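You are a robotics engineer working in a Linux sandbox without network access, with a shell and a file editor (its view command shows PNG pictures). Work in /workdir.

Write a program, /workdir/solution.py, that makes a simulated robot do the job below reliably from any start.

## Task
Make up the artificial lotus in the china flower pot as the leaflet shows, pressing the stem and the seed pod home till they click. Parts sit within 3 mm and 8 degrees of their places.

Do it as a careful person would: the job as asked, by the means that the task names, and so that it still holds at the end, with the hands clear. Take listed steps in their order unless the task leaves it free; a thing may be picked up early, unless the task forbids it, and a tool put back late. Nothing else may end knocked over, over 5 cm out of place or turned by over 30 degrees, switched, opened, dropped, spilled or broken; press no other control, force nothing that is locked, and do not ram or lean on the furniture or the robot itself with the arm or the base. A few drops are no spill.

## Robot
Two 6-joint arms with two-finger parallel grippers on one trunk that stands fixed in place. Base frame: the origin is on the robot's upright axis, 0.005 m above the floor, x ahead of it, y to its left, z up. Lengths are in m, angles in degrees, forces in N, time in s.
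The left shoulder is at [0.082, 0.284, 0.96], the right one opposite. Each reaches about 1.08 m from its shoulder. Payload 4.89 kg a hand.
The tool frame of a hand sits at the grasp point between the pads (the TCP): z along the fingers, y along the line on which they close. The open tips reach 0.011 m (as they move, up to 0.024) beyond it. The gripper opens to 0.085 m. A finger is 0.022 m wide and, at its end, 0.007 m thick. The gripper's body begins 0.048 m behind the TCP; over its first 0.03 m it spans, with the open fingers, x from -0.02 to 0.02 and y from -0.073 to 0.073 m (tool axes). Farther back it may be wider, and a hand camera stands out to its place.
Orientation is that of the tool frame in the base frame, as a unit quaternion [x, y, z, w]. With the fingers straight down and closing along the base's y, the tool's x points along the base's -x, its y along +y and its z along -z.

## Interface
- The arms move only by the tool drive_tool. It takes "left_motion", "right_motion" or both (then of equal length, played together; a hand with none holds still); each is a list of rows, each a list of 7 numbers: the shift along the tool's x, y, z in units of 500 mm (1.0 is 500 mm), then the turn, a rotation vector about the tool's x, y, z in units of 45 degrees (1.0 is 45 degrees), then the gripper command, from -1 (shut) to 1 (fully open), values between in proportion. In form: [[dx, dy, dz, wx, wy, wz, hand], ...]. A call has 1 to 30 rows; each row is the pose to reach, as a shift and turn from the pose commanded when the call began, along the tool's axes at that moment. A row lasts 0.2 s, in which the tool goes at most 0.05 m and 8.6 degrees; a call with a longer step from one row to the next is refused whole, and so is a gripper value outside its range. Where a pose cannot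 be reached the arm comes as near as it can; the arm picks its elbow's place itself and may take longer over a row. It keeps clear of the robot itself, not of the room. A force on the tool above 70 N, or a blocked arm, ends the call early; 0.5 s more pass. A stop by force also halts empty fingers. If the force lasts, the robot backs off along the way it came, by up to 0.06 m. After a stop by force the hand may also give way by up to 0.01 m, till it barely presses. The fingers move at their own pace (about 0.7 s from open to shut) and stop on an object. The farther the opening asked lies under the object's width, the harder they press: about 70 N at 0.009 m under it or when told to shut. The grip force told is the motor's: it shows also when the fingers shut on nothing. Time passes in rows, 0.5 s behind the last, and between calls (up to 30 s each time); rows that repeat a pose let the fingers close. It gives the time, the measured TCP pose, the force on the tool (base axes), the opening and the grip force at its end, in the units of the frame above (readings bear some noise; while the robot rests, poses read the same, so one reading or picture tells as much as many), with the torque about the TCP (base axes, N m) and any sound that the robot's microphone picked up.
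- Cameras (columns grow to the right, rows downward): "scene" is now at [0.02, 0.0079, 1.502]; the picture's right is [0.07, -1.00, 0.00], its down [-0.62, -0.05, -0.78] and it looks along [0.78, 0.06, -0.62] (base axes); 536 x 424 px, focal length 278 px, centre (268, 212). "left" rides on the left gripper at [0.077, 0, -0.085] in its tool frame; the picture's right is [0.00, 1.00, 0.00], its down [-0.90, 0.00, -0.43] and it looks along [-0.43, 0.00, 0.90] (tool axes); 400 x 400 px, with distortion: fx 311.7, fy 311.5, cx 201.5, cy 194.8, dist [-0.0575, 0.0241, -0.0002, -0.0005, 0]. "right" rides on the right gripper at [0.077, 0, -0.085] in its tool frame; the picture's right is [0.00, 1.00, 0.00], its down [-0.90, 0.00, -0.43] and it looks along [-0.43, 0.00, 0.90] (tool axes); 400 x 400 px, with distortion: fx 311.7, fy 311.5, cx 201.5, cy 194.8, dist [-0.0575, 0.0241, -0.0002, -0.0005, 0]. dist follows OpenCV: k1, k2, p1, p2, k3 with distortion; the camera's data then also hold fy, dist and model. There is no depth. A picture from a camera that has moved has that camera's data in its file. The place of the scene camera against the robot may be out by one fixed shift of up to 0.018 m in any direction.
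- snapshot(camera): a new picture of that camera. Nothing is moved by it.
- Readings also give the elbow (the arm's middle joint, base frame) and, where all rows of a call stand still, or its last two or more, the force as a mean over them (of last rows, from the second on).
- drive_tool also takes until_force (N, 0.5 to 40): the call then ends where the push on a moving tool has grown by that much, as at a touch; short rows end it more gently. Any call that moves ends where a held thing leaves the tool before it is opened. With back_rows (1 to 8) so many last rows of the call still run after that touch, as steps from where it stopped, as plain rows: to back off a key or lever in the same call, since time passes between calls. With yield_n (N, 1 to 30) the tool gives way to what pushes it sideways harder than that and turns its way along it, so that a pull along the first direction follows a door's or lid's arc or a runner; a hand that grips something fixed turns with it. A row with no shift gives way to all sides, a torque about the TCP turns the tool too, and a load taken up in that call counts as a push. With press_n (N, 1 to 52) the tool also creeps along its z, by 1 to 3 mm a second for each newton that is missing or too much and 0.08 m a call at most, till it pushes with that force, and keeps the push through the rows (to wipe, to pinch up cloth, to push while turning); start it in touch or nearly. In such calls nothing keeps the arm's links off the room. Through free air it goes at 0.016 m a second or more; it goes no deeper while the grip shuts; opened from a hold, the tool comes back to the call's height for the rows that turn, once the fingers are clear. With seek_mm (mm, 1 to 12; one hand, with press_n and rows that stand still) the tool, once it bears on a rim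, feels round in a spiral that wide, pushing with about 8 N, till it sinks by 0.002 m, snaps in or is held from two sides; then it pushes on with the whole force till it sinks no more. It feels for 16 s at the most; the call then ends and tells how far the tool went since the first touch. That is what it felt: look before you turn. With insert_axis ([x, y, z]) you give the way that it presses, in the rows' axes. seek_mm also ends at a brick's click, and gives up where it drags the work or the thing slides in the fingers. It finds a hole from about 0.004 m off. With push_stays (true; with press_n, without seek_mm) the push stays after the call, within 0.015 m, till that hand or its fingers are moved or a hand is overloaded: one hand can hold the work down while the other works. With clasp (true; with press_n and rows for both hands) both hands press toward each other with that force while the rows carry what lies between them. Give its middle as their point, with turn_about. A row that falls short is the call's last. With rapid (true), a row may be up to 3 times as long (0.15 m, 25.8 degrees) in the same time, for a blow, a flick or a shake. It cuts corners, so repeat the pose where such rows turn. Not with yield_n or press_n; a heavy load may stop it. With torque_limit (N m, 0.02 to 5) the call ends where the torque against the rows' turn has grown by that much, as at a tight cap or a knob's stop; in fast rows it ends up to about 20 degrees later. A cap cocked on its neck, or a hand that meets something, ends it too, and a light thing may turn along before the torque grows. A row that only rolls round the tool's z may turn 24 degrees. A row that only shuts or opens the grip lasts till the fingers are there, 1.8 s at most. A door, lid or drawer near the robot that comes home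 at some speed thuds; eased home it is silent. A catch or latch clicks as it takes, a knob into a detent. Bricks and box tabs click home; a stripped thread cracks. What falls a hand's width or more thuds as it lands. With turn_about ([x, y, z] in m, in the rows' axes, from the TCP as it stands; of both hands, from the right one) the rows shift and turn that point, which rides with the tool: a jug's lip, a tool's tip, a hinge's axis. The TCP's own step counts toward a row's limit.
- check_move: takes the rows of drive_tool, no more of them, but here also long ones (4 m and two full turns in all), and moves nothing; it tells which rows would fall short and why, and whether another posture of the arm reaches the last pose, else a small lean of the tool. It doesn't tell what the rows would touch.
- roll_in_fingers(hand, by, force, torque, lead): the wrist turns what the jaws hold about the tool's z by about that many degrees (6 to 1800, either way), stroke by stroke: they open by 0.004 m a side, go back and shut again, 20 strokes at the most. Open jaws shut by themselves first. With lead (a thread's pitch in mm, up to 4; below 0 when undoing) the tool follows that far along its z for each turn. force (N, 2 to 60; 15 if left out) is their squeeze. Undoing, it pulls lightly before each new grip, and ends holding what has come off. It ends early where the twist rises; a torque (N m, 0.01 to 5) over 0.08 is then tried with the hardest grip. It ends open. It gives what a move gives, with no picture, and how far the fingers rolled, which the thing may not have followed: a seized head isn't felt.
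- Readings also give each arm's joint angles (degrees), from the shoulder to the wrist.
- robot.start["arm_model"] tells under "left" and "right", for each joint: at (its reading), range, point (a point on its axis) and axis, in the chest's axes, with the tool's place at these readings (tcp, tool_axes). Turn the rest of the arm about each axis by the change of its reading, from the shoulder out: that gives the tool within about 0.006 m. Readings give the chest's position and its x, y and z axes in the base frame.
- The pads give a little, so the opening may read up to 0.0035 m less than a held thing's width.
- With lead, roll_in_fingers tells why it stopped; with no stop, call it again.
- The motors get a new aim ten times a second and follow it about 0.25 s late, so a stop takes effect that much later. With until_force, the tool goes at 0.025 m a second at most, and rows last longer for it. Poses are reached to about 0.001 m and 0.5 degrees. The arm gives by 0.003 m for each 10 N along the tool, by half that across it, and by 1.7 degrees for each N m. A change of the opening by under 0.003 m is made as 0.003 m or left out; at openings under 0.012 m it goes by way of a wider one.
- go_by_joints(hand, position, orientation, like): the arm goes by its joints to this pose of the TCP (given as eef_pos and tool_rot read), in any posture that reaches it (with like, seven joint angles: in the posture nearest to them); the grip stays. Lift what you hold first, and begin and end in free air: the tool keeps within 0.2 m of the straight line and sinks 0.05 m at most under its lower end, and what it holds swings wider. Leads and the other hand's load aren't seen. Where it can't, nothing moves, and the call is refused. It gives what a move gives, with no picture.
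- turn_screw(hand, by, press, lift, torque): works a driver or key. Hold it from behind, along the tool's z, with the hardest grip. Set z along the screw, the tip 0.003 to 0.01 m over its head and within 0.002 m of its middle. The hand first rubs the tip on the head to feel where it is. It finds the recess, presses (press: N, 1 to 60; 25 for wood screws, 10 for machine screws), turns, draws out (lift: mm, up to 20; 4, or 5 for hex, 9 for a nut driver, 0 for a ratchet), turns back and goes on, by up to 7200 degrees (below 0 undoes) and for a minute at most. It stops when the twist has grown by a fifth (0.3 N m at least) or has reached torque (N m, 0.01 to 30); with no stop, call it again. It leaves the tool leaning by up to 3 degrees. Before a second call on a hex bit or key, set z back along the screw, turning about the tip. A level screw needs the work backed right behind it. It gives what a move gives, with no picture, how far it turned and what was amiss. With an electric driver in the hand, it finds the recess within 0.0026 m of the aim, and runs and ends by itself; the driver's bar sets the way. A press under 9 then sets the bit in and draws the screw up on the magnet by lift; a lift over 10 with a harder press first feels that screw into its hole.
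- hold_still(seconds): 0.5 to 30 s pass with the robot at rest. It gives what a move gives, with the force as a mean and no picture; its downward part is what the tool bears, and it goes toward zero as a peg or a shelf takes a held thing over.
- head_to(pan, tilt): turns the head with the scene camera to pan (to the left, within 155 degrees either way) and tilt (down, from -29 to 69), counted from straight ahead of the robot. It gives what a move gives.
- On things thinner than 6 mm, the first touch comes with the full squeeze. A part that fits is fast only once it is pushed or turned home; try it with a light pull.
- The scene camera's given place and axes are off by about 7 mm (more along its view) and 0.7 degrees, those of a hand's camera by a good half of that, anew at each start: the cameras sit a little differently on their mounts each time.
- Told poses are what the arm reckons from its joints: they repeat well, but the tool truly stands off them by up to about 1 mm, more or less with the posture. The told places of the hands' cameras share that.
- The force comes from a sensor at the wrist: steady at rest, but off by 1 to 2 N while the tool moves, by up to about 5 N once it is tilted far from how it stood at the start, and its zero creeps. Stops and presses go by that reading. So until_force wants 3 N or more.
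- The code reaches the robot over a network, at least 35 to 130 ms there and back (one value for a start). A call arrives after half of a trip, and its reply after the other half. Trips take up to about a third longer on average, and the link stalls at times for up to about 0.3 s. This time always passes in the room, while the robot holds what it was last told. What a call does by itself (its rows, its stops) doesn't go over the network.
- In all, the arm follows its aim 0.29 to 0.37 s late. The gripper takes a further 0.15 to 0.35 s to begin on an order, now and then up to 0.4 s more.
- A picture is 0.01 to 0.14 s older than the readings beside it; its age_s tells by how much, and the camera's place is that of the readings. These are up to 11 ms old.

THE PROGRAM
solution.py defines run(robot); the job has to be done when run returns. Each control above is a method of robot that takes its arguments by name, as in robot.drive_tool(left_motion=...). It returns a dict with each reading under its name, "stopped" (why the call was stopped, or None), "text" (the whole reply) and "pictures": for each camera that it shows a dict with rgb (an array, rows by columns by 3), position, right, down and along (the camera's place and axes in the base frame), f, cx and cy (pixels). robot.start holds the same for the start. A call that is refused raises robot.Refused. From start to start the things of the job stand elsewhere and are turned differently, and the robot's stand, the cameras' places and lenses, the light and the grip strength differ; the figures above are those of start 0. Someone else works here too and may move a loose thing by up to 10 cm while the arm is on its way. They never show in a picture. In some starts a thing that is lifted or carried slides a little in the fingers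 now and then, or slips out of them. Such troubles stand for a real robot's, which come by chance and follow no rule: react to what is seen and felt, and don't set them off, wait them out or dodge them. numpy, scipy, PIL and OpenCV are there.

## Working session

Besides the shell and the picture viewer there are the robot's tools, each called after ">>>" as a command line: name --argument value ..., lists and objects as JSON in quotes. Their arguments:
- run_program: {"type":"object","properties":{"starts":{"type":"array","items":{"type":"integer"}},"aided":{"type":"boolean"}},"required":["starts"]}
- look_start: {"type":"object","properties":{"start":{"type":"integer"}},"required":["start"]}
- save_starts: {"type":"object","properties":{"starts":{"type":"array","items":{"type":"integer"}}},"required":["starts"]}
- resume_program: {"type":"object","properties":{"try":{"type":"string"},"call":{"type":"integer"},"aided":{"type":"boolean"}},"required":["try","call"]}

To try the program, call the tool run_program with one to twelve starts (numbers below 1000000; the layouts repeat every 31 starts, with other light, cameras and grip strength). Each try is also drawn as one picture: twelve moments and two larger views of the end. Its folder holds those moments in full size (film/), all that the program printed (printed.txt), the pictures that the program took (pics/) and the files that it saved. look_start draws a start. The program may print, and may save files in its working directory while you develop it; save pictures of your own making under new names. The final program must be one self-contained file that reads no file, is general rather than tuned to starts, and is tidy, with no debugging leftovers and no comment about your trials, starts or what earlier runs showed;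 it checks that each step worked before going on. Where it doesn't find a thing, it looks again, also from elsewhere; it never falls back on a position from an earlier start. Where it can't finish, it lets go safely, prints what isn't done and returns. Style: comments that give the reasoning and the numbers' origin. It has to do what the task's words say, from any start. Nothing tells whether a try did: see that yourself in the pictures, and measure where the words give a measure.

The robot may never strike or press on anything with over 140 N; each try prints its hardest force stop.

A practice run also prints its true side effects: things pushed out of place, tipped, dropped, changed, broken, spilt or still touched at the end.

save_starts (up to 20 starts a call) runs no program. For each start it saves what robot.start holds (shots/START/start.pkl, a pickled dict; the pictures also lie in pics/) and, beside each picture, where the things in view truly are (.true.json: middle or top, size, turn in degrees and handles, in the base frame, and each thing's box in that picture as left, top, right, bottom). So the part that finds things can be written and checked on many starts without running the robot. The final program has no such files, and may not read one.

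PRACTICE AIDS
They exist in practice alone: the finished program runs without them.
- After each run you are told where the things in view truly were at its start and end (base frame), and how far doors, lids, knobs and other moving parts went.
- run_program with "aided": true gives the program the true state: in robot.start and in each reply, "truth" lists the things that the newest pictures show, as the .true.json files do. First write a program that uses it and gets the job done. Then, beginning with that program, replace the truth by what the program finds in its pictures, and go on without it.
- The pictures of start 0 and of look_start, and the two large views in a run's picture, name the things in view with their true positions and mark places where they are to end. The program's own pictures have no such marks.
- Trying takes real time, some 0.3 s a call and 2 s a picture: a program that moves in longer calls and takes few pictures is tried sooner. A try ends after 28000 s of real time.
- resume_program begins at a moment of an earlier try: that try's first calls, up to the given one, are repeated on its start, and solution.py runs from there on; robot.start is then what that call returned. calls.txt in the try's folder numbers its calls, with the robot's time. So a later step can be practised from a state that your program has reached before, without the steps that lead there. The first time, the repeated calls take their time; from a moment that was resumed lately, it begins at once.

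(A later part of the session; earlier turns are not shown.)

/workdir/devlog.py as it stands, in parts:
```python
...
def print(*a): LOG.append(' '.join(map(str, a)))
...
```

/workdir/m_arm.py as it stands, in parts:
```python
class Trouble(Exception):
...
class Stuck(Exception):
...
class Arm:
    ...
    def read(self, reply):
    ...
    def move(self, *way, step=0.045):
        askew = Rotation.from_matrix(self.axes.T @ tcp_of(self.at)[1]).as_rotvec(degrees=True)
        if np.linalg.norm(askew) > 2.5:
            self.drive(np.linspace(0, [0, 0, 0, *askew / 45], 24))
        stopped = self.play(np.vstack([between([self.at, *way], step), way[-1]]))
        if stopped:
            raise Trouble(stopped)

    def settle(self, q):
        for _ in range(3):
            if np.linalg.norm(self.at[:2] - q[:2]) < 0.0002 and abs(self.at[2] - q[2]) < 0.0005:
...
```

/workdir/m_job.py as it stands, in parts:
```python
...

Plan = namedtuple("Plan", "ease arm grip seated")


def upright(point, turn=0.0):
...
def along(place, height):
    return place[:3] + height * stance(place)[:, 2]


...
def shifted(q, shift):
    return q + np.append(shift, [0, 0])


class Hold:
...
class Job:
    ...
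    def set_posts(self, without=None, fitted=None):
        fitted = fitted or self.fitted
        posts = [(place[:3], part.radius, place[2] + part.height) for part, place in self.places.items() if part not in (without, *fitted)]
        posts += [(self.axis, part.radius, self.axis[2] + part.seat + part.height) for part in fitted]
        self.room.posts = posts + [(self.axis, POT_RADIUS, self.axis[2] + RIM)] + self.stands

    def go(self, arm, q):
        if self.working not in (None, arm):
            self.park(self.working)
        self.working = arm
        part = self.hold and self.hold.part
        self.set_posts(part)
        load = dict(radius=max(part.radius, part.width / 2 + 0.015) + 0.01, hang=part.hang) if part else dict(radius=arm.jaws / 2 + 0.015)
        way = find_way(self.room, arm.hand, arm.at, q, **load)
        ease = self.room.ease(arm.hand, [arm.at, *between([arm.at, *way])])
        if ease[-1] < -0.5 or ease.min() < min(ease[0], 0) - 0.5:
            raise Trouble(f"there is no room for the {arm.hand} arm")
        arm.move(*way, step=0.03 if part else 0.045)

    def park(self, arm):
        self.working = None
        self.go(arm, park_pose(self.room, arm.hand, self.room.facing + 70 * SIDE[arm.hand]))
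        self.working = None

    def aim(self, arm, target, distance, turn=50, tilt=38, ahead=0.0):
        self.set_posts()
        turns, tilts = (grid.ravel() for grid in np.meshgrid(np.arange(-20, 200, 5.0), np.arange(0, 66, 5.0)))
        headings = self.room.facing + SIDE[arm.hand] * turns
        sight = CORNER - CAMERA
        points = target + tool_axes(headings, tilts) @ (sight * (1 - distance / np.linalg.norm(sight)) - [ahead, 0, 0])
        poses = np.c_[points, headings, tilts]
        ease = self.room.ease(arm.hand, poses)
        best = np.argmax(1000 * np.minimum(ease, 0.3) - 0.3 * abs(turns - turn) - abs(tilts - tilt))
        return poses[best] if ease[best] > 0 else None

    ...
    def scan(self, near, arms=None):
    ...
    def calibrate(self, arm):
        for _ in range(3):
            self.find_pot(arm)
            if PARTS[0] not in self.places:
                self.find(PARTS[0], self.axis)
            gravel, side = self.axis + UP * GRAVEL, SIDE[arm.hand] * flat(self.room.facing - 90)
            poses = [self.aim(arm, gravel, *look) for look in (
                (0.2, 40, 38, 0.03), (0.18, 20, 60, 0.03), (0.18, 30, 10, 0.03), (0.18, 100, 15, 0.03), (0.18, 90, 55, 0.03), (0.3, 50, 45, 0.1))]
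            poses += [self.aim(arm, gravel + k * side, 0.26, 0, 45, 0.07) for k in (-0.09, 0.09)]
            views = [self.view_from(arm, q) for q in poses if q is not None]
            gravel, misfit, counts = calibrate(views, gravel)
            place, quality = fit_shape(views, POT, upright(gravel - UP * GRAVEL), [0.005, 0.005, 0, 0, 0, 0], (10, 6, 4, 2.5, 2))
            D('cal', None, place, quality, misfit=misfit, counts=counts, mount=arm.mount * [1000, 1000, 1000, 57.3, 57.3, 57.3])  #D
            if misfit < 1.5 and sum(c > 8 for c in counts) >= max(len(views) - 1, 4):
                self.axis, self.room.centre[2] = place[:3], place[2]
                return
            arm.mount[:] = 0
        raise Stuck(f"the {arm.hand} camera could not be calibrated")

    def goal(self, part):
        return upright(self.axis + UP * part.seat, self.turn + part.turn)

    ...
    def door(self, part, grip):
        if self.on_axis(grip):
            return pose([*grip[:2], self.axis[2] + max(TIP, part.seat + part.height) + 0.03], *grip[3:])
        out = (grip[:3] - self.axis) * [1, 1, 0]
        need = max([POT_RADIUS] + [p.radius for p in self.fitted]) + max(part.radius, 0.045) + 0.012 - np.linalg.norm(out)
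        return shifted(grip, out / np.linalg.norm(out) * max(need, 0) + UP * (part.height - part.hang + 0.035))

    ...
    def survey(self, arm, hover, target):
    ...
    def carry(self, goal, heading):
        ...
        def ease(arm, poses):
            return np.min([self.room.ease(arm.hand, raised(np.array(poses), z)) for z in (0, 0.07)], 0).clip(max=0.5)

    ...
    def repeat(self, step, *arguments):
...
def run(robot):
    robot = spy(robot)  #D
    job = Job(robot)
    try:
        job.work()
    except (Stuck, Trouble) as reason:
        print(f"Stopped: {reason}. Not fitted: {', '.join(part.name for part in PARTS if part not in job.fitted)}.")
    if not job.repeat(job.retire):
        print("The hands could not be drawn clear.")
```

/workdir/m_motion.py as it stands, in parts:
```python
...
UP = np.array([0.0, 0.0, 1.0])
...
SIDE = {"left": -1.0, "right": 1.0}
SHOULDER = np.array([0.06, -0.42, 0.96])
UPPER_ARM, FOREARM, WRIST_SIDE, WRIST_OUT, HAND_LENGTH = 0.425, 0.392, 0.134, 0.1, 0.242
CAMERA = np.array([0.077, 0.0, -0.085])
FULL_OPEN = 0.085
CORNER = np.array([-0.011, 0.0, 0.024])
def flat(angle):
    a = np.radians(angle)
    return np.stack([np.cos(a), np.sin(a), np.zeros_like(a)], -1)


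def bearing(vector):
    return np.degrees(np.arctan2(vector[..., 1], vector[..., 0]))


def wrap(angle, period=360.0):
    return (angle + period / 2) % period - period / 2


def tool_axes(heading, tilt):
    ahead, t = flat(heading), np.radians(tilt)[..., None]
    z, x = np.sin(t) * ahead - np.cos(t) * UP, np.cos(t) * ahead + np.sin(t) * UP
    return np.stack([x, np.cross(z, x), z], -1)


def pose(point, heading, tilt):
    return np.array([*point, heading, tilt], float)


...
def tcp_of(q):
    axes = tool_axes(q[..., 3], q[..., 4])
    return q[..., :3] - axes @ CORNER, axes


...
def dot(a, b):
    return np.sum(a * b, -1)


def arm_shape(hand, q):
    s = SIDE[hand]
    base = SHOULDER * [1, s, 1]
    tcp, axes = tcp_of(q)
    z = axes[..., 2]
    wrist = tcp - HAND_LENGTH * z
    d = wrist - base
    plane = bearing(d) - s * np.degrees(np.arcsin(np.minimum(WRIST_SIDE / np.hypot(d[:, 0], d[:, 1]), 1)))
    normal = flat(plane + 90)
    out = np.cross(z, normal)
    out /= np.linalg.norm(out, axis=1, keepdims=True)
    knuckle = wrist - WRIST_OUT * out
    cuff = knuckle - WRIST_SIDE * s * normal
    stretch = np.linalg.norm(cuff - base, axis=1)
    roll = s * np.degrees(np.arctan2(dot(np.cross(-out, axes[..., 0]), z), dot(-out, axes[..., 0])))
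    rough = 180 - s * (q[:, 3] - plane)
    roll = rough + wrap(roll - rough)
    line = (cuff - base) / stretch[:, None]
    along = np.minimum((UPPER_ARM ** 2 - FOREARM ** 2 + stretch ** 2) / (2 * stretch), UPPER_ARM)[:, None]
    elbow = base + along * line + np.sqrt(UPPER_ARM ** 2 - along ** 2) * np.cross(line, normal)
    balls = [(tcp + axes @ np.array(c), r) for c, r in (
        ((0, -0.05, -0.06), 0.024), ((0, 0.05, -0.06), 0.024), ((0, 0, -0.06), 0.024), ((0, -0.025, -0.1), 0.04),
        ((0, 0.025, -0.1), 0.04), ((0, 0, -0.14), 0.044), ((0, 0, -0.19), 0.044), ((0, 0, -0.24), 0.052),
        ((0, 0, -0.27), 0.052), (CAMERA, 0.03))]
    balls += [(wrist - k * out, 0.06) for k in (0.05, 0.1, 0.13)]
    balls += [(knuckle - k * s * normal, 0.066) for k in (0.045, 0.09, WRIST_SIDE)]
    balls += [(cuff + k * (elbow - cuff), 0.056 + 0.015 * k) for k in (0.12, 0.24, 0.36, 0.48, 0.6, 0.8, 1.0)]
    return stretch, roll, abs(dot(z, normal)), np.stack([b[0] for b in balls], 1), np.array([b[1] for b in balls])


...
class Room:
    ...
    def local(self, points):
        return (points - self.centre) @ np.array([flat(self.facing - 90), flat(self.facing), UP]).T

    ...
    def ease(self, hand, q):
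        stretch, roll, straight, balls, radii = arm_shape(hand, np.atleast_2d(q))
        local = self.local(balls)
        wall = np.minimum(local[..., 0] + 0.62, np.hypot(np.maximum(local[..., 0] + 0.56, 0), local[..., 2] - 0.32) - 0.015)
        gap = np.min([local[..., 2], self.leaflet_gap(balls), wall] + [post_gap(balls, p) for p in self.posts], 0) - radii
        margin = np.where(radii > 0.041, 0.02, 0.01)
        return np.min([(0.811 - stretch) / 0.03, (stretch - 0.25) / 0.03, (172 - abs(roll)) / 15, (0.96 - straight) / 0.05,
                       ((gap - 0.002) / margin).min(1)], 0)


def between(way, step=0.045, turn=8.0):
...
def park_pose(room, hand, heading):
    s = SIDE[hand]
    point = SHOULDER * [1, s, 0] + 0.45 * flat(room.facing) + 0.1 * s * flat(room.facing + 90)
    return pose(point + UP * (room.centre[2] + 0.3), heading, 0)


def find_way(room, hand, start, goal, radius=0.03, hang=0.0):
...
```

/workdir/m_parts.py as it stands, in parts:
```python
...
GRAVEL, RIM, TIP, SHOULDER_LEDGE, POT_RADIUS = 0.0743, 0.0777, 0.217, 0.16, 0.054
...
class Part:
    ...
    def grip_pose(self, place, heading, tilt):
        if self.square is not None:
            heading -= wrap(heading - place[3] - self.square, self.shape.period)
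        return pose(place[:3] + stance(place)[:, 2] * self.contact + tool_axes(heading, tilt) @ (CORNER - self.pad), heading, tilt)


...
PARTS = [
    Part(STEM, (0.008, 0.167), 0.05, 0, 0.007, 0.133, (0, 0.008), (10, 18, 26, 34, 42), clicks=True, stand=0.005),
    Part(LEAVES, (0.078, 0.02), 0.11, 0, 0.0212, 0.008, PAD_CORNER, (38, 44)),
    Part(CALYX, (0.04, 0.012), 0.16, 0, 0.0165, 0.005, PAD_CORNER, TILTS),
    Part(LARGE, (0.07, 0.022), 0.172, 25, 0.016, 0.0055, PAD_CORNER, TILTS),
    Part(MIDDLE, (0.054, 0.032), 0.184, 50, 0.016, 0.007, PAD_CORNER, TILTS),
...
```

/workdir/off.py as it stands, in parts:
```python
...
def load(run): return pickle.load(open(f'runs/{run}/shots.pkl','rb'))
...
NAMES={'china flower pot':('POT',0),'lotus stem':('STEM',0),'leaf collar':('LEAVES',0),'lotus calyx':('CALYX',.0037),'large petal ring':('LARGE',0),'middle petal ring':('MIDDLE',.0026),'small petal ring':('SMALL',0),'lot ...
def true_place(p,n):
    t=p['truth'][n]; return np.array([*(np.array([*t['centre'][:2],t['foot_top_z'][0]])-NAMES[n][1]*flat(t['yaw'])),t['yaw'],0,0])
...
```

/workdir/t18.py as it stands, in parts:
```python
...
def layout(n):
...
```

```bash
cd /workdir && sed -n '14,60p' runs/036_start45/log.txt | cut -c1-170; tail -4 runs/036_start37/forces.txt; tail -3 runs/036_start39/forces.txt
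```

```text
55/25 axis by pot  [0.5 -0.9 0.8 0.0 0.0 0.0] t0 q0.98 
62/29 hover stem [0.5 -0.8 1.2 0.0 0.0 0.0] t0 q0.76 
Trying again: the stem has been moved.
62/29 plan stem    hand=right ease=0.89 turn=55.00 tilt=10.00 swing=0.00
68/32 axis by pot  [0.3 -0.8 1.2 0.0 0.0 0.0] t0 q0.98 
75/36 hover stem [0.3 -0.9 1.0 0.0 0.0 0.0] t0 q0.84 
79/36 grip stem [0.3 -0.9 1.0 0.0 0.0 0.0] t0 q0.00  o=6.70 sq=48.30 off=[0.4 -0.2 -0.1]
82/37 held stem [0.4 -0.4 0.3 0.0 -0.2 -0.6] t0 q0.80 was [-0.2 -0.8 0.2 0.0 -0.3 -0.4] t0
84/38 scene    best=0.99 here=0.99
89/38 down    h=1.18
95/38 pressed    clicks=1 h=[-0.4 0.4 -1.4] f=[-2.9 0.1 43.8]
104/41 CHECK stem [-0.2 -0.7 -0.0 0.0 0.0 0.0] t0 q0.91  off=[-0.5 0.0 -0.7] turn=-13.98
104/41 plan leaf collar    hand=right ease=0.83 turn=65.00 tilt=38.00 swing=-7.97
110/44 axis by pot  [0.4 -0.7 1.1 0.0 0.0 0.0] t0 q0.86 
110/44 axis by tip  [-0.0 -0.7 0.5 0.0 0.0 0.0] t0 q0.93 
113/46 hover leaf c [1.1 -0.0 0.9 -0.5 0.0 0.0] t0 q1.00 
115/47 close leaf c [0.9 0.0 1.1 -0.5 0.0 0.0] t0 q1.00 
120/47 grip leaf c [0.9 0.0 1.1 -0.5 0.0 0.0] t0 q0.00  o=20.00 sq=23.50 off=[-0.6 0.5 0.3]
123/48 scene    best=0.99 here=0.99
124/49 held leaf c [0.8 -0.5 0.1 -0.1 -0.1 0.2] t0 q0.86 was [0.3 -0.4 0.1 -0.3 -0.1 0.2] t0
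133/49 down    h=0.30
141/52 CHECK leaf c [1.1 -0.7 0.5 -0.2 0.0 0.0] t0 q0.84  off=[0.1 0.0 -0.2] turn=0.22
141/52 plan calyx    hand=right ease=0.59 turn=135.00 tilt=38.00 swing=-0.06
147/55 axis by leaf collar  [-0.6 -0.2 0.5 0.0 0.0 0.0] t0 q0.86 
147/55 axis by tip  [-0.3 -0.4 0.5 0.0 0.0 0.0] t0 q0.77 
150/57 hover calyx [-0.0 -0.1 1.1 -0.4 0.0 0.0] t0 q1.00 
152/58 close calyx [0.2 -0.2 1.1 -0.5 0.0 0.0] t0 q1.00 
161/58 grip calyx [0.2 -0.2 1.1 -0.5 0.0 0.0] t0 q0.00  o=15.70 sq=24.70 off=[0.3 -0.3 -1.3]
164/59 scene    best=0.99 here=0.99
165/60 held calyx [0.2 0.4 0.5 -0.4 1.3 0.8] t1 q0.88 was [0.4 0.0 1.3 0.6 -0.2 0.7] t1
171/60 down    h=0.09
179/63 CHECK calyx [-0.4 -0.0 0.0 0.0 0.0 0.0] t0 q0.78  off=[0.1 0.4 -0.6] turn=0.46
181/64 leaves leaf c [0.4 -0.4 1.0 -0.1 0.0 0.0] t0 q0.66  off=0.38 tilt=65.00
181/64 plan large petal ring    hand=right ease=0.60 turn=55.00 tilt=38.00 swing=-20.01
187/67 axis by calyx  [-0.6 -0.3 0.6 0.0 0.0 0.0] t0 q0.77 
187/67 axis by tip  [-1.4 -0.4 1.0 0.0 0.0 0.0] t0 q0.89 
190/69 hover large  [-0.7 0.3 1.9 -0.5 0.0 0.0] t0 q0.46 
192/70 rests    q0=[4.6 4.4 3.0]
194/71 rests    q0=[4.6 4.3 3.2]
196/72 rests    q0=[2.9 2.8 2.5]
198/73 rests    q0=[2.3 2.0 1.8]
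  !! 199 stopped in row 2 (right hand): the arm was blocked; the commanded pose is now the measured one
Trying again: stopped in row 2 (right hand): the arm was blocked; the commanded pose is now the measured one.
201/74 rests    q0=[1.8 1.5 1.5]
203/75 rests    q0=[1.8 1.9 2.0]
205/76 rests    q0=[1.4 1.2 2.3]
207/77 rests    q0=[2.3 2.4 2.3]
356 survey/go/move at=[525.9 202.6 1015.0] f=[-1.2 -0.2 2.1] m=[31.0 4.0 9.0] o=30.0 
358 survey/go/move at=[654.3 329.5 1015.8] f=[-1.4 -1.0 2.1] m=[35.0 1.0 16.0] o=30.0 
360 view_from/go/move at=[662.2 192.7 1015.9] f=[-1.7 -0.2 1.6] m=[23.0 -4.0 12.0] o=85.2 
362 park/go/move at=[519.9 390.7 1048.5] f=[-1.0 -0.6 1.5] m=[9.0 -15.0 -1.0] o=85.2 
326 survey/go/move at=[731.9 467.8 1006.1] f=[-0.2 0.2 -1.1] m=[-11.0 -4.0 -1.0] o=30.0 
328 view_from/go/move at=[668.1 407.0 1005.6] f=[0.0 0.4 -0.7] m=[-12.0 0.0 -1.0] o=85.3 
330 park/go/move at=[473.1 625.8 1040.2] f=[-0.1 -0.6 0.1] m=[8.0 -1.0 0.0] o=85.3 
```

```bash
cd /workdir && awk '$1>=150 && $1<=202' runs/036_start45/forces.txt | cut -c1-140; cat t22.py
```

```text
151 take/pick/move at=[733.2 -419.1 781.0] f=[1.6 1.0 0.9] m=[-24.0 18.0 16.0] o=22.7 
153 take/pick/move at=[733.0 -418.4 768.8] f=[1.7 0.7 1.3] m=[-22.0 18.0 17.0] o=22.7 
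154 pick/settle/move at=[733.7 -418.7 768.7] f=[1.7 0.9 1.1] m=[-25.0 19.0 18.0] o=22.7 
155 pick/settle/move at=[733.7 -418.7 768.8] f=[1.8 0.9 1.0] m=[-25.0 20.0 20.0] o=22.7 
156 pick/settle/move at=[733.8 -418.7 768.8] f=[1.6 1.1 1.0] m=[-26.0 19.0 17.0] o=22.7 
157 take/pick/feel_down at=[733.1 -418.4 758.5] f=[1.1 0.7 2.5] m=[-19.0 11.0 11.0] o=22.7 STOP
158 fit/take/pick/set_jaws at=[733.0 -418.7 758.3] f=[1.2 0.7 1.9] m=[-28.0 12.0 12.0] o=16.7 
159 take/pick/feel_down at=[733.0 -418.7 758.1] f=[0.9 0.5 2.6] m=[-20.0 8.0 9.0] o=16.7 STOP
160 take/pick/move at=[733.4 -418.8 757.3] f=[-0.7 1.6 9.4] m=[-17.0 14.0 15.0] o=16.7 
161 take/pick/grasp/set_jaws at=[733.7 -418.9 757.5] f=[0.6 1.2 9.5] m=[-16.0 15.0 16.0] o=15.7 
162 fit/take/move at=[732.5 -418.3 796.9] f=[1.2 0.4 0.6] m=[-16.0 13.0 11.0] o=15.7 
163 carry/go/move at=[583.7 -441.7 1000.7] f=[1.9 0.6 0.9] m=[-20.0 23.0 17.0] o=15.7 
166 fit/lower/move at=[583.5 -441.3 978.9] f=[1.4 0.7 1.3] m=[-23.0 16.0 14.0] o=15.7 
167 lower/settle/move at=[582.8 -443.1 978.9] f=[1.4 0.7 1.3] m=[-23.0 17.0 13.0] o=15.7 
168 lower/settle/move at=[583.2 -442.1 979.0] f=[1.3 0.6 0.8] m=[-19.0 16.0 12.0] o=15.7 
169 lower/settle/move at=[583.3 -442.1 979.0] f=[1.1 1.0 1.2] m=[-26.0 12.0 11.0] o=15.7 
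170 fit/lower/feel_down at=[582.5 -442.7 934.5] f=[1.6 1.0 1.5] m=[-30.0 17.0 15.0] o=15.7 
171 fit/lower/feel_down at=[583.1 -442.0 918.0] f=[1.4 0.8 2.0] m=[-25.0 15.0 13.0] o=15.7 STOP
172 advance/fit/let_go/set_jaws at=[583.1 -442.0 918.1] f=[1.6 0.8 1.7] m=[-26.0 18.0 15.0] o=21.6 
173 let_go/rise/move at=[583.4 -442.2 1000.6] f=[1.6 0.5 0.7] m=[-18.0 19.0 15.0] o=21.6 
174 survey/go/move at=[669.8 -512.1 1000.0] f=[1.4 1.1 0.9] m=[-27.0 15.0 14.0] o=29.7 
176 survey/go/move at=[516.4 -532.2 1000.3] f=[1.8 0.5 0.9] m=[-17.0 20.0 18.0] o=29.7 
178 view_from/go/move at=[582.7 -441.4 1000.0] f=[1.1 0.3 1.4] m=[-22.0 12.0 11.0] o=85.3 
180 view_from/go/move at=[527.6 -501.4 815.4] f=[0.7 1.8 0.6] m=[-19.0 11.0 -6.0] o=85.3 
182 survey/go/move at=[315.6 -470.7 1083.0] f=[0.2 0.8 0.1] m=[-6.0 5.0 -6.0] o=30.0 
184 survey/go/move at=[474.4 -377.2 1029.1] f=[-1.2 1.1 -0.1] m=[-12.0 -16.0 -8.0] o=30.0 
186 view_from/go/move at=[483.0 -382.8 1030.2] f=[-1.4 0.9 -0.2] m=[-9.0 -21.0 -6.0] o=84.8 
189 view_from/go/move at=[480.1 -490.6 1030.3] f=[-0.2 0.6 0.0] m=[-5.0 -3.0 -3.0] o=85.3 
191 view_from/go/move at=[478.1 -490.5 1029.4] f=[-0.6 0.8 -0.4] m=[-6.0 -11.0 -5.0] o=85.3 
193 view_from/go/move at=[476.2 -491.7 1029.6] f=[-0.4 0.6 0.0] m=[-3.0 -4.0 -4.0] o=85.3 
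195 view_from/go/move at=[484.6 -484.6 1024.7] f=[-1.3 0.6 0.3] m=[-8.0 -13.0 -4.0] o=84.8 
197 view_from/go/move at=[487.5 -480.3 1025.1] f=[-0.4 0.0 -0.1] m=[1.0 -8.0 1.0] o=85.3 
199 view_from/go/move at=[493.3 -472.7 1027.0] f=[-0.4 0.6 0.2] m=[-4.0 -4.0 -4.0] o=85.3 STOP
200 view_from/go/move at=[493.9 -472.1 1026.9] f=[-0.6 0.6 0.3] m=[-5.0 -5.0 -4.0] o=84.8 
202 view_from/go/move at=[486.0 -483.7 1025.4] f=[-0.9 1.0 0.1] m=[-10.0 -9.0 -7.0] o=85.3 
from off import *
ims=[]
for r,idx in eval(sys.argv[1]):
    S=load(r)
    for i in idx: ims.append(cv2.resize(S[i]['rgb'][::-1,::-1],(300,300),interpolation=cv2.INTER_AREA))
montage(ims,4,'v/a.png')
```

```bash
cd /workdir && ls runs/036_start45 runs/036_start45/film; sed -n '178,192p' runs/036_start45/calls.txt | cut -c1-300
```

```text
runs/036_start45:
calls.txt
film
film.png
forces.txt
log.txt
pics
printed.txt
shots.pkl
solution.py

runs/036_start45/film:
00_0s.png
01_31s.png
02_50s.png
03_73s.png
04_97s.png
05_112s.png
06_138s.png
07_165s.png
08_198s.png
09_246s.png
10_293s.png
11_346s.png
178 284.3 s drive_tool
179 284.4 s snapshot
180 288.3 s drive_tool
181 288.5 s snapshot
182 293.2 s drive_tool
183 293.2 s snapshot
184 295.2 s drive_tool
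185 295.3 s snapshot
186 297.0 s drive_tool
187 297.1 s snapshot
188 297.6 s snapshot
189 299.1 s drive_tool
190 299.1 s snapshot
191 300.3 s drive_tool
192 300.3 s snapshot
```

View /workdir/runs/036_start45/film.png

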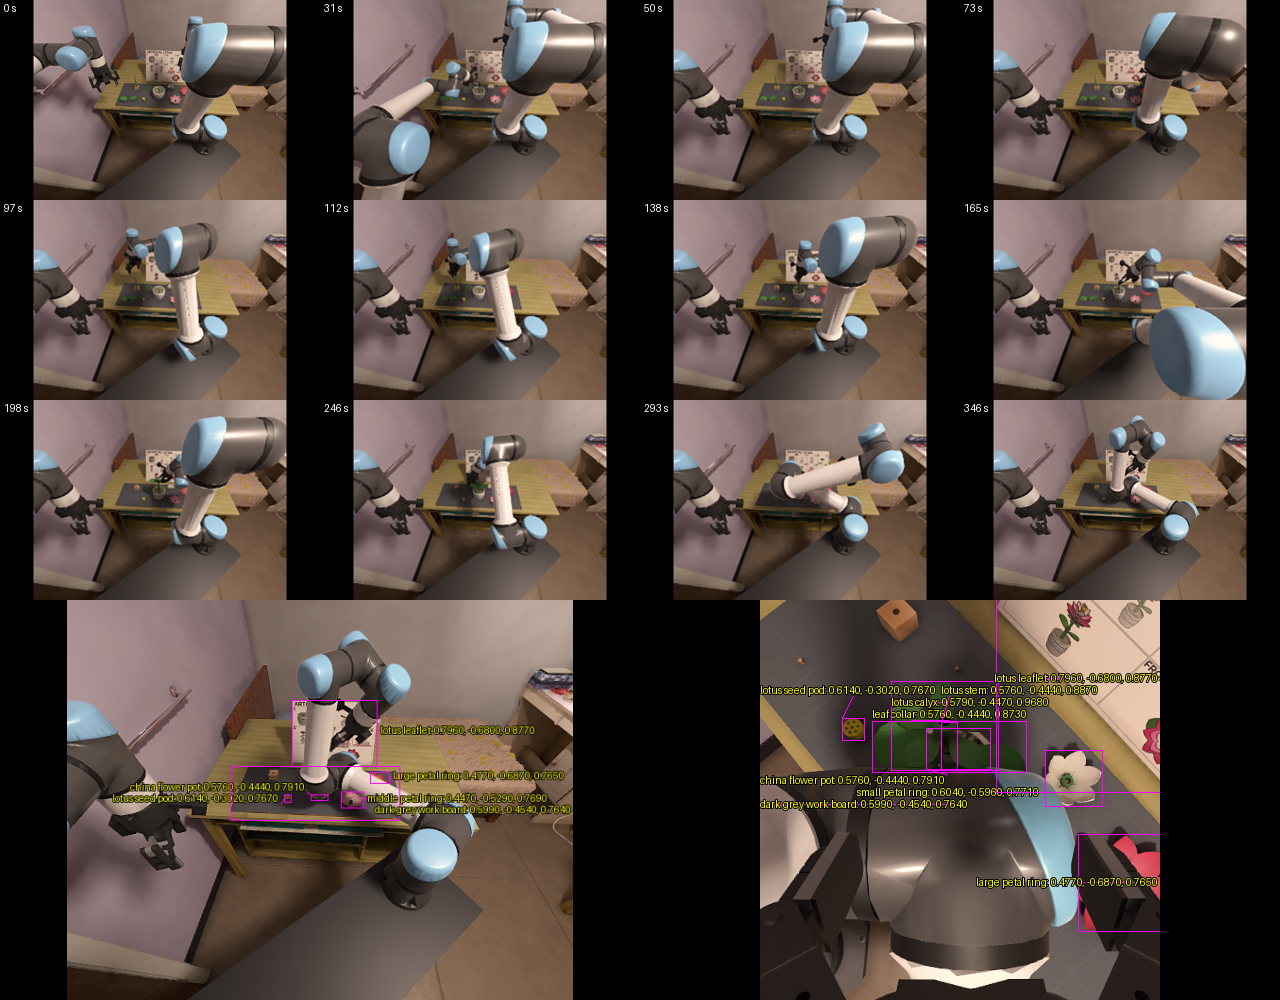

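```bash
cd /workdir && cat off.py; cat kin.py | head -50; cat > t31.py <<'E'
from off import *
S=load('036_start45')
for i in range(60,70):
    p=S[i]
    if 'tool' not in p: continue
    tcp,ax=p['tool']; h=bearing(ax[:,1])+90; t=np.degrees(np.arctan2(ax[2,0],-ax[2,2])); q=pose(tcp+ax@CORNER,wrap(h),t)
    st,roll,straight,balls,r=arm_shape('right',q[None])
    w=tcp-HAND_LENGTH*ax[:,2]-SHOULDER
    print(i,p['call'],p['name'],q.round(3),'stretch',st.round(3),'roll',roll.round(0),'straight',straight.round(2),'wrist',w.round(3),np.hypot(*w[:2]).round(3),'yz',ax[2,1].round(2))
E
python3 t31.py
```

```text
import pickle,sys
from mont import montage
for _f in ('m_motion.py','m_view.py','m_see.py','m_parts.py','m_arm.py','m_job.py'):
    try: exec(compile(open(_f).read(),_f,'exec'))
    except FileNotFoundError: pass
np.set_printoptions(precision=2,suppress=True,linewidth=170)
def load(run): return pickle.load(open(f'runs/{run}/shots.pkl','rb'))
def mk(p,m,cast=(0,0)): return View(p,m,cast,(*p['tool'],p['opening']))
def draw(v,shape,place,sc=2,crop=None):
    im=cv2.resize(np.clip(v.rgb*1.2,0,255).astype(np.uint8),None,fx=sc,fy=sc,interpolation=cv2.INTER_CUBIC)
    cs,_=cv2.findContours(cv2.resize(v.clear,None,fx=sc,fy=sc),cv2.RETR_LIST,cv2.CHAIN_APPROX_NONE); cv2.drawContours(im,cs,-1,(0,100,255),1)
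    ax=stance(place); own,_=shape.edges((v.position-place[:3])@ax)
    for u in v.project(place[:3]+own@ax.T): cv2.circle(im,tuple(int(x) for x in np.round(np.clip((u+.5)*sc-.5,-9999,9999))),1,(0,255,255),-1)
    if crop:
        c=np.clip(np.round(v.project(place[:3]+own.mean(0)@ax.T)),crop,400-crop).astype(int); im=im[int((c[1]-crop)*sc):int((c[1]+crop)*sc),int((c[0]-crop)*sc):int((c[0]+crop)*sc)]
    return im
NAMES={'china flower pot':('POT',0),'lotus stem':('STEM',0),'leaf collar':('LEAVES',0),'lotus calyx':('CALYX',.0037),'large petal ring':('LARGE',0),'middle petal ring':('MIDDLE',.0026),'small petal ring':('SMALL',0),'lotus seed pod':('POD',0)}
def true_place(p,n):
    t=p['truth'][n]; return np.array([*(np.array([*t['centre'][:2],t['foot_top_z'][0]])-NAMES[n][1]*flat(t['yaw'])),t['yaw'],0,0])
def shp(n): return globals()[NAMES[n][0]]
def cast_of(S,h,m):
    c=[q for q in S if q['name']=='cal' and q['hand']==h][0]; v=mk(c,m); O=true_place(c,'china flower pot')[:3]
    return np.median(v.sample(v.project(O+UP*.0775+.05*flat(np.arange(0,360,5.)))[None],v.tone)[0],0)[:2]
def mv(p): return View(p,p['mount'],p['cast'],(*p['tool'],p['opening'])) if p['hand']!='scene' else View(p)
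import numpy as np
def over(yaw,tilt):
    a,t=np.radians([yaw,tilt]); h=np.array([np.cos(a),np.sin(a),0]); up=np.array([0,0,1.])
    z=np.sin(t)*h-np.cos(t)*up; x=np.cos(t)*h+np.sin(t)*up
    return np.array([x,np.cross(z,x),z]).T
def ik(hand,p,R):
    s=1 if hand=='right' else -1
    B=np.array([0.06,-0.42*s,0.96]); z=R[:,2]; W=p-0.242*z; d=W-B
    phi=np.arctan2(d[1],d[0])-s*np.arcsin(0.134/np.hypot(*d[:2]))
    u=np.array([np.cos(phi),np.sin(phi),0]); n=np.array([-u[1],u[0],0])
    a=np.cross(z,n); a/=np.linalg.norm(a)
    W1=W-0.1*a-0.134*s*n; L=np.linalg.norm(W1-B)
    q7=s*np.degrees(np.arctan2(np.cross(-a,R[:,0])@z,-a@R[:,0]))
    return L,q7,s*np.degrees(phi),np.degrees(np.arccos(-s*z@n))
60 175 survey/find_on_stem [ 0.67 -0.51  1.   97.34 38.08] stretch [0.65] roll [43.] straight [0.47] wrist [ 0.63 -0.25  0.26] 0.677 yz -0.01
61 177 survey/find_on_stem [ 0.52 -0.53  1.   97.25 38.1 ] stretch [0.54] roll [33.] straight [0.39] wrist [ 0.47 -0.27  0.26] 0.544 yz 0.01
62 179 view_from/survey [ 0.58 -0.44  1.   97.67 37.88] stretch [0.55] roll [44.] straight [0.48] wrist [ 0.54 -0.17  0.26] 0.571 yz -0.0
63 181 view_from/leaves_turn [ 0.53 -0.5   0.81 47.44 65.12] stretch [0.29] roll [54.] straight [0.87] wrist [ 0.31 -0.26 -0.02] 0.4 yz -0.0
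64 183 survey/locate_axis [ 0.32 -0.47  1.08 19.84 49.92] stretch [0.38] roll [16.] straight [0.3] wrist [ 0.07 -0.12  0.3 ] 0.136 yz 0.0
65 185 survey/locate_axis [ 0.47 -0.38  1.03  1.38 39.99] stretch [0.26] roll [161.] straight [0.26] wrist [0.25 0.04 0.28] 0.255 yz -0.0
66 187 view_from/survey [ 0.48 -0.38  1.03  0.87 39.88] stretch [0.27] roll [161.] straight [0.26] wrist [0.26 0.04 0.28] 0.263 yz -0.0
68 190 view_from/inspect [ 0.48 -0.49  1.03  6.63 39.33] stretch [0.28] roll [133.] straight [0.52] wrist [ 0.26 -0.09  0.28] 0.276 yz 0.0
69 192 view_from/scan [ 0.48 -0.49  1.03  6.78 39.22] stretch [0.28] roll [132.] straight [0.52] wrist [ 0.26 -0.09  0.28] 0.274 yz 0.0
```

```bash
cd /workdir && cat t18.py; cat >> t31.py <<'E'
def qof(p):
    tcp,ax=p['tool']; h=bearing(ax[:,1])+90; t=np.degrees(np.arctan2(ax[2,0],-ax[2,2])); return pose(tcp+ax@CORNER,wrap(h),t)
class R: pass
job=Job.__new__(Job); job.places={}; job.stands=[]; job.hold=None
O=true_place(S[60],'china flower pot'); job.axis=O[:3]; job.turn=O[3]; job.room=Room(O[:3]+.02*flat(O[3]+90),O[3]+90); job.fitted=PARTS[:3]
for n,part in zip(list(NAMES)[4:],PARTS[3:]): job.places[part]=true_place(S[60],n)
job.set_posts()
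hover=job.door(PARTS[3],PARTS[3].grip_pose(job.goal(PARTS[3]),job.room.facing+55-20,38.))
print(hover, job.room.ease('right',hover))
target=job.axis+UP*(TIP-.01)
for side in (-1,1):
    sight = tool_axes(*hover[3:]) @ np.array([-0.25, 0.4 * side, 0.98]); eye = hover[:3] + tool_axes(*hover[3:]) @ (CAMERA - CORNER)
    shift = target - sight * (target[2] - eye[2]) / sight[2] - eye
    for k in (1,.7,.4): print(shifted(hover,k*shift), job.room.ease('right',shifted(hover,k*shift)))
    if side==-1: q=next(shifted(hover, k * shift) for k in (1, 0.7, 0.4) if job.room.ease('right', shifted(hover, k * shift))[0] > 0)
way=find_way(job.room,'right',qof(S[63]),q); print(np.array(way))
P=between([qof(S[63]),*way]); st,roll,straight,_,_=arm_shape('right',P); tcp,ax=tcp_of(P); w=tcp-HAND_LENGTH*ax[...,2]-SHOULDER
print(np.c_[P,st,roll,straight,np.hypot(w[:,0],w[:,1]),job.room.ease('right',P)])
E
python3 t31.py | tail -n +10; python3 - <<'E'
import pickle
s=pickle.load(open('/workdir/shots/0/start.pkl','rb'))
for j in s['arm_model']['right']['joints'] if 'joints' in s['arm_model']['right'] else s['arm_model']['right'].items(): print(j)
E
```

```text
from off import *
import json,glob
import off
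LAST={}
off.D=lambda *a,**k: LAST.update(k)
def layout(n):
    st=pickle.load(open(f'shots/{n}/start.pkl','rb')); T={}
    for f in glob.glob(f'shots/{n}/pics/*.true.json'):
        j=json.load(open(f)); j=j.get('things',j) if isinstance(j,dict) else j
        for t in j: T[t['name']]=t
    class R: start=st
    job=Job(R); O=true_place({'truth':T},'china flower pot') if 'china flower pot' in T else None
    if O is None:
        b=T['dark grey work board']; O=np.array([*(np.array([*b['centre'][:2],b['foot_top_z'][0]+.009])-.02*flat(b['yaw']+90)),b['yaw'],0,0])
    f=O[3]+90; job.room=Room(O[:3]+.02*flat(f),f); job.axis=O[:3].copy(); job.turn=O[3]
    for part,nm,(x,y,t) in zip(PARTS,list(NAMES)[1:],[(-.22,.09,0),(-.27,-.055,8),(-.11,.105,0),(.26,.065,0),(.15,-.055,0),(.11,.11,0),(-.13,-.06,0)]):
        job.places[part]=true_place({'truth':T},nm) if nm in T else upright(O[:3]+x*flat(f-90)+y*flat(f)+UP*part.stand,O[3]+t)
    return job

if __name__=='__main__':
  for n in range(31):
    job=layout(n); out=[]
    for k,part in enumerate(PARTS):
        p=job.plan(part,job.places[part],job.goal(part),PARTS[:k])
        if p.ease<.4 or k==1: out.append(f"{part.name[:5]} {p.arm.hand[0]} e{p.ease:.2f} t{SIDE[p.arm.hand]*(p.grip[3]-job.room.facing):.0f}/{p.grip[4]:.0f}")
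        if p.ease<.1:
            try: job.set_out(part)
            except AttributeError: out.append(str(LAST))
    print(n,*out,end=' | ')
[ 0.58 -0.44  1.   -2.   38.  ] [0.63]
[ 0.5  -0.52  1.   -2.   38.  ] [0.79]
[ 0.52 -0.49  1.   -2.   38.  ] [1.21]
[ 0.55 -0.47  1.   -2.   38.  ] [1.05]
[ 0.5  -0.36  1.   -2.   38.  ] [0.11]
[ 0.53 -0.38  1.   -2.   38.  ] [0.3]
[ 0.55 -0.41  1.   -2.   38.  ] [0.46]
[[ 0.33 -0.47  1.08 47.44 65.12]
 [ 0.3  -0.47  1.08 -2.   38.  ]
 [ 0.5  -0.52  1.   -2.   38.  ]]
[[  0.5   -0.5    0.85  47.44  65.12   0.28  49.44   0.85   0.38   1.07]
 [  0.48  -0.49   0.88  47.44  65.12   0.28  44.48   0.83   0.36   0.92]
 [  0.45  -0.49   0.92  47.44  65.12   0.28  39.58   0.81   0.34   0.99]
 [  0.43  -0.48   0.95  47.44  65.12   0.29  34.78   0.78   0.32   1.28]
 [  0.4   -0.48   0.98  47.44  65.12   0.3   30.13   0.73   0.3    1.75]
 [  0.38  -0.48   1.02  47.44  65.12   0.32  25.64   0.68   0.28   2.36]
 [  0.36  -0.47   1.05  47.44  65.12   0.34  21.32   0.62   0.26   3.09]
 [  0.33  -0.47   1.08  47.44  65.12   0.37  17.17   0.54   0.25   3.91]
 [  0.33  -0.47   1.08  41.26  61.73   0.36  19.54   0.53   0.22   3.73]
 [  0.32  -0.47   1.08  35.08  58.34   0.36  21.36   0.51   0.19   3.67]
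 [  0.32  -0.47   1.08  28.9   54.95   0.36  22.07   0.47   0.17   3.76]
 [  0.32  -0.47   1.08  22.72  51.56   0.37  19.92   0.39   0.15   4.02]
 [  0.31  -0.47   1.08  16.54  48.17   0.39  11.8    0.22   0.13   4.59]
 [  0.31  -0.47   1.08  10.36  44.78   0.39  23.05   0.36   0.11   4.75]
 [  0.31  -0.47   1.08   4.18  41.39   0.39  38.65   0.48   0.1    4.74]
 [  0.3   -0.47   1.08  -2.    38.     0.39  57.88   0.55   0.1    4.51]
 [  0.34  -0.48   1.07  -2.    38.     0.34  83.1    0.61   0.14   2.86]
 [  0.38  -0.49   1.05  -2.    38.     0.28 117.49   0.57   0.18   0.96]
 [  0.42  -0.5    1.03  -2.    38.     0.26 131.18   0.51   0.22   0.4 ]
 [  0.46  -0.51   1.02  -2.    38.     0.26 139.07   0.46   0.26   0.41]
 [  0.5   -0.52   1.    -2.    38.     0.27 144.29   0.41   0.3    0.79]]
('at', [21.66, 12.94, 0.0, 82.48, 95.33, 90.03, 21.59])
('range', [[-170.0, 170.0], [-95.0, 112.0], [0.0, 0.0], [2.0, 164.0], [-66.0, 273.0], [-170.0, 170.0], [-175.0, 175.0]])
('point', [[0.06, -0.42, 0.0], [0.0091, -0.2917, 0.0], [0.0091, -0.2917, 0.0], [0.1459, -0.3784, 0.4142], [0.5085, -0.2343, 0.3772], [0.4617, -0.1163, 0.3772], [0.5545, -0.0795, 0.277]])
('axis', [[0.0, 0.0, 1.0], [-0.3691, 0.9294, 0.0], [0.0, 0.0, 0.0], [-0.3691, 0.9294, 0.0], [0.3691, -0.9294, 0.0], [-0.9294, -0.3691, 0.0016], [-0.0013, -0.0011, -1.0]])
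('slides', [False, False, False, False, False, False, False])
('tcp', [0.5543, -0.0797, 0.135])
('tool_axes', [[-1.0, -0.0012, 0.0013], [-0.0012, 1.0, -0.0011], [-0.0013, -0.0011, -1.0]])
```

```bash
cd /workdir && python3 - <<'E'
s=open('m_motion.py').read()
s=s.replace('''    plane = bearing(d) - s * np.degrees(np.arcsin(np.minimum(WRIST_SIDE / np.hypot(d[:, 0], d[:, 1]), 1)))
''','''    swing = np.hypot(d[:, 0], d[:, 1])
    plane = bearing(d) - s * np.degrees(np.arcsin(np.minimum(WRIST_SIDE / swing, 1)))
''')
s=s.replace('''    return stretch, roll, abs(dot(z, normal)), np.stack([b[0] for b in balls], 1), np.array([b[1] for b in balls])
''','''    limits = [(0.811 - stretch) / 0.03, (stretch - 0.25) / 0.03, (172 - abs(roll)) / 15,
              (0.96 - abs(dot(z, normal))) / 0.05, (swing - 0.19) / 0.04]
    return np.min(limits, 0), np.stack([b[0] for b in balls], 1), np.array([b[1] for b in balls])
''')
s=s.replace("stretch, roll, straight, balls, radii = arm_shape","reach, balls, radii = arm_shape")
s=s.replace('''        return np.min([(0.811 - stretch) / 0.03, (stretch - 0.25) / 0.03, (172 - abs(roll)) / 15, (0.96 - straight) / 0.05,
                       ((gap - 0.002) / margin).min(1)], 0)
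''','''        return np.minimum(reach, ((gap - 0.002) / margin).min(1))
''')
s=s.replace("    return np.min(limits, 0),","    globals()['LIM'] = limits  #D\n    return np.min(limits, 0),")
open('m_motion.py','w').write(s)
E
cat > t32.py <<'E'
# kinematic dry run
import sys, traceback
from multiprocessing import Pool
import off
from off import *
from t18 import layout
G=off.__dict__
def sim(arg):
    n,seed=arg; rng=np.random.default_rng(seed+n*100); job=layout(n); out=[]; tag=''
    for a in job.arms: a.at=park_pose(job.room,a.hand,job.room.facing+70*SIDE[a.hand])
    if seed:
        for _ in range(100):
            k=rng.integers(-4,7); sh=rng.uniform(.05,.1)*flat(rng.uniform(0,360)); p=(job.axis if k<0 else job.places[PARTS[k]][:3])+sh; r=.054 if k<0 else max(PARTS[k].radius,.02)
            l=job.room.local(p)
            if abs(l[1])<.15-.03 and abs(l[0])<.36 and all(np.linalg.norm((p-q[:3])[:2])>r+o.radius for o,q in job.places.items() if k<0 or o is not PARTS[k]) and (k<0 or np.linalg.norm(p-job.axis)>r+.06): break
        if k<0: job.axis=p
        else: job.places[PARTS[k]][:3]=p
        tag=f"({'pot' if k<0 else PARTS[k].name[:5]} {l[0]:.2f} {l[1]:.2f})"
    def move(self,*way,step=.045):
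        P=between([self.at,*way],.015,5); e=job.room.ease(self.hand,P); L=np.array(G['LIM']); st=[f.name for f in traceback.extract_stack()]
        if st[-2]!='go': e=L.min(0)
        if e.min()<-.2: out.append(f"{'/'.join(st[-4:-2])}{len(job.fitted)}{self.hand[0]}:{e.min():.1f}{'FNRSB'[L[:,e.argmin()].argmin()] if L[:,e.argmin()].min()<=e.min()+1e-9 else 'c'}")
        self.at=np.array(way[-1])
    Arm.move=move; Arm.look=lambda s:None; Arm.set_jaws=lambda s,o:setattr(s,'jaws',o)
    G['fit_shape']=lambda v,sh,g,*a,**k:(g, 1.0-abs(wrap(g[3]-job.turn-8,180))/1000)
    def attempt(f,*a):
        try: return f(*a)
        except (Trouble,Stuck) as e: out.append(f"{f.__name__}{len(job.fitted)} !{str(e)[-22:]}")
    def cal(arm):
        next(job.scan(job.axis,[arm]))
        G['calibrate']=lambda v,g:(g,0,[18]*len(v)); job.find_pot=lambda a:None; job.calibrate(arm)
    def scanall():
        for v in job.scan(job.axis): pass
    def fit(part):
        plan=job.plan(part,job.places[part],job.goal(part)); arm=plan.arm
        if plan.ease<.1: out.append(f'{part.name[:5]} e{plan.ease:.1f}')
        if plan.ease<-.15: return
        job.survey(arm,job.door(part,plan.seated),job.axis+UP*(TIP-.01 if job.fitted else GRAVEL))
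        d=job.door(part,plan.grip); job.survey(arm,d,along(job.places[part],.8*part.height))
        arm.move(plan.grip); arm.tcp,arm.axes=tcp_of(arm.at); job.hold=Hold(arm,part,job.places[part],part.width); job.hold.measure=lambda:None
        arm.move(d)
        try: job.carry(job.goal(part),plan.seated[3])
        finally: job.hold=None
        job.survey(arm,job.door(part,plan.seated),job.axis+UP*(TIP-.01))
    for arm in job.arms: attempt(cal,arm)
    attempt(scanall)
    for part in PARTS:
        attempt(fit,part); job.fitted.append(part); del job.places[part]
        if len(job.fitted)>2: attempt(job.straighten_leaves if seed%2 else job.leaves_turn)
    attempt(job.retire)
    return f"{n}/{seed}{tag} "+' '.join(out) if out else ''
if __name__=='__main__':
    with Pool(8) as p: R=p.map(sim,[(n,s) for s in eval(sys.argv[1]) for n in range(31)])
    print('\n'.join(r[:230] for r in R if r))
E
nproc; time OMP_NUM_THREADS=1 python3 t32.py "[0]"
```

```text
2
1/0 leaves_turn/view_from3l:-0.2N
2/0 leaves_turn/view_from5r:-0.3N
3/0 leaves_turn/view_from4r:-0.5N leaves_turn/view_from5r:-0.5N leaves_turn6 !room for the right arm
4/0 leaves_turn3 ! room for the left arm leaves_turn/view_from7l:-0.3N
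7/0 leaves_turn/view_from3l:-0.4N leaves_turn/view_from7l:-0.4N
8/0 leaves_turn/view_from3l:-0.3N fit/survey3l:-0.4N leaves_turn/view_from4l:-0.3N go/park4l:-0.4N retire/park7l:-0.4N
14/0 go/park6r:-0.3N
19/0 leaves_turn/view_from3l:-0.5N fit/survey3l:-0.4N leaves_turn4 ! room for the left arm leaves_turn6 ! room for the left arm leaves_turn7 ! room for the left arm
22/0 leaves_turn3 ! room for the left arm leaves_turn/view_from7l:-0.5N
24/0 leaves_turn4 !room for the right arm leaves_turn5 !room for the right arm leaves_turn/view_from6r:-0.4N
27/0 leaves_turn/view_from3l:-0.4N small e-1.1
28/0 leaves_turn/view_from3l:-0.3N fit/survey3l:-0.3N leaves_turn4 ! room for the left arm leaves_turn6 ! room for the left arm leaves_turn7 ! room for the left arm
real	2m28.564s
user	4m50.845s
sys	0m0.761s
```

```bash
cd /workdir && python3 - <<'E'
s=open('m_motion.py').read()
s=s.replace("(stretch - 0.25) / 0.03","(stretch - 0.24) / 0.08")
open('m_motion.py','w').write(s)
s=open('m_job.py').read()
a=s.index("    def go(self, arm, q):"); b=s.index("    def park(self, arm):")
s=s[:a]+'''    def way_to(self, arm, q):
        part = self.hold and self.hold.part
        self.set_posts(part)
        if part:
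            way = find_way(self.room, arm.hand, arm.at, q, max(part.radius, part.width / 2 + 0.015) + 0.01, part.hang)
        else:
            way = find_way(self.room, arm.hand, arm.at, q, arm.jaws / 2 + 0.015, 0.0)
        ease = self.room.ease(arm.hand, [arm.at, *between([arm.at, *way])])
        return way if ease[-1] > -0.5 and ease.min() > min(ease[0], 0) - 0.5 else None

    def go(self, arm, q):
        if self.working not in (None, arm):
            self.park(self.working)
        self.working = arm
        way = self.way_to(arm, q)
        if not way:
            raise Trouble(f"there is no room for the {arm.hand} arm")
        arm.move(*way, step=0.03 if self.hold else 0.045)

'''+s[b:]
s=s.replace("return poses[best] if ease[best] > 0 else None","return poses[best] if ease[best] > 0 and self.way_to(arm, poses[best]) else None")
s=s.replace('''            poses = [self.aim(arm, gravel, *look) for look in (
                (0.2, 40, 38, 0.03), (0.18, 20, 60, 0.03), (0.18, 30, 10, 0.03), (0.18, 100, 15, 0.03), (0.18, 90, 55, 0.03), (0.3, 50, 45, 0.1))]
            poses += [self.aim(arm, gravel + k * side, 0.26, 0, 45, 0.07) for k in (-0.09, 0.09)]
''','''            poses = (self.aim(arm, gravel + aside * side, *look) for aside, *look in CALIBRATION_LOOKS)
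''')
s=s.replace('''

Plan = namedtuple''','''CALIBRATION_LOOKS = [(0, 0.2, 40, 38, 0.03), (0, 0.18, 20, 60, 0.03), (0, 0.18, 30, 10, 0.03), (0, 0.18, 100, 15, 0.03),
                     (0, 0.18, 90, 55, 0.03), (0, 0.3, 50, 45, 0.1), (-0.09, 0.26, 0, 45, 0.07), (0.09, 0.26, 0, 45, 0.07)]

Plan = namedtuple''')
s=s.replace('''    def aim(self, arm, target, distance, turn=50, tilt=38, ahead=0.0):
        self.set_posts()
''','''    def aim(self, arm, target, distance, turn=50, tilt=38, ahead=0.0):
        self.set_posts()
        arm.jaws = FULL_OPEN
''')
s=s.replace('''    if not job.repeat(job.retire):
        print("The hands could not be drawn clear.")
''','''    try:
        if not job.repeat(job.retire):
            raise Stuck("the way is not free")
    except Stuck as reason:
        print(f"The hands are not drawn clear: {reason}.")
''')
open('m_job.py','w').write(s)
s=open('m_arm.py').read()
s=s.replace('''            raise Trouble(stopped)
''','''            raise Trouble(stopped)
        if np.linalg.norm(self.at[:3] - way[-1][:3]) > 0.02:
            raise Stuck(f"the {self.hand} arm does not get where it is sent")
''')
open('m_arm.py','w').write(s)
E
sed -i 's/Pool(8)/Pool(2)/' t32.py; time OMP_NUM_THREADS=1 python3 t32.py "[0,1,2]"
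```

```text
6/0 leaves_turn/view_from3l:-0.2N
19/0 leaves_turn/view_from4l:-0.5N go/park4l:-0.3N leaves_turn/view_from6l:-0.4N fit/survey6l:-0.2N retire/park7l:-0.3N
20/0 leaves_turn/view_from3l:-0.3N leaves_turn/view_from7l:-0.2N
22/0 leaves_turn/view_from4r:-0.4N leaves_turn/view_from5r:-0.4N leaves_turn/view_from6r:-0.3N
25/0 leaves_turn/view_from5r:-0.5N leaves_turn/view_from6r:-0.4N
27/0 small e-1.1
28/0 fit/survey3l:-0.2N retire/park7l:-0.4N
29/0 leaves_turn/view_from4r:-0.4N leaves_turn/view_from5r:-0.4N leaves_turn/view_from6r:-0.3N
1/1(pot 0.07 -0.01) small e-3.1
3/1(pot -0.04 -0.06) leaves_turn/view_from4r:-0.3N leaves_turn/view_from5r:-0.3N seed  e-0.2
7/1(pot -0.05 -0.03) seed  e-0.0
9/1(pot -0.04 -0.09) seed  e-0.4
11/1(pot 0.05 0.00) small e-1.8
12/1(small 0.05 0.09) small e-1.2
16/1(pot -0.03 -0.06) leaves_turn/view_from3l:-0.2N
19/1(stem -0.27 0.09) leaves_turn/view_from4l:-0.5N leaves_turn/view_from6l:-0.4N
21/1(pot -0.07 -0.04) seed  e-1.9
22/1(middl 0.23 -0.09) leaves_turn/view_from4r:-0.4N leaves_turn/view_from5r:-0.4N leaves_turn/view_from6r:-0.3N
25/1(small 0.08 0.04) leaves_turn/view_from5r:-0.5N leaves_turn/view_from6r:-0.4N
26/1(pot 0.01 -0.09) leaves_turn/view_from3l:-0.2N
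27/1(leaf  -0.29 -0.01) small e-1.1
1/2(seed  -0.05 -0.09) seed  e-0.1
5/2(pot 0.07 -0.00) small e-2.5
19/2(small 0.04 0.10) leaves_turn/view_from4l:-0.5N go/park4l:-0.3N fit5 ! room for the left arm leaves_turn/view_from6l:-0.4N fit/survey6l:-0.2N retire/park7l:-0.3N
20/2(small 0.19 0.04) leaves_turn/view_from3l:-0.3N leaves_turn/view_from7l:-0.2N
21/2(pot 0.05 -0.00) small e-2.1
22/2(leaf  -0.35 -0.10) leaves_turn/view_from4r:-0.4N leaves_turn/view_from5r:-0.4N leaves_turn/view_from6r:-0.3N
25/2(large 0.32 0.10) leaves_turn/view_from5r:-0.5N leaves_turn/view_from6r:-0.4N
27/2(small 0.13 0.03) small e-0.1
28/2(calyx -0.02 0.11) leaves_turn/view_from3l:-0.4N fit/survey3l:-0.2N retire/park7l:-0.4N
real	9m8.557s
user	17m34.648s
sys	0m1.263s
```

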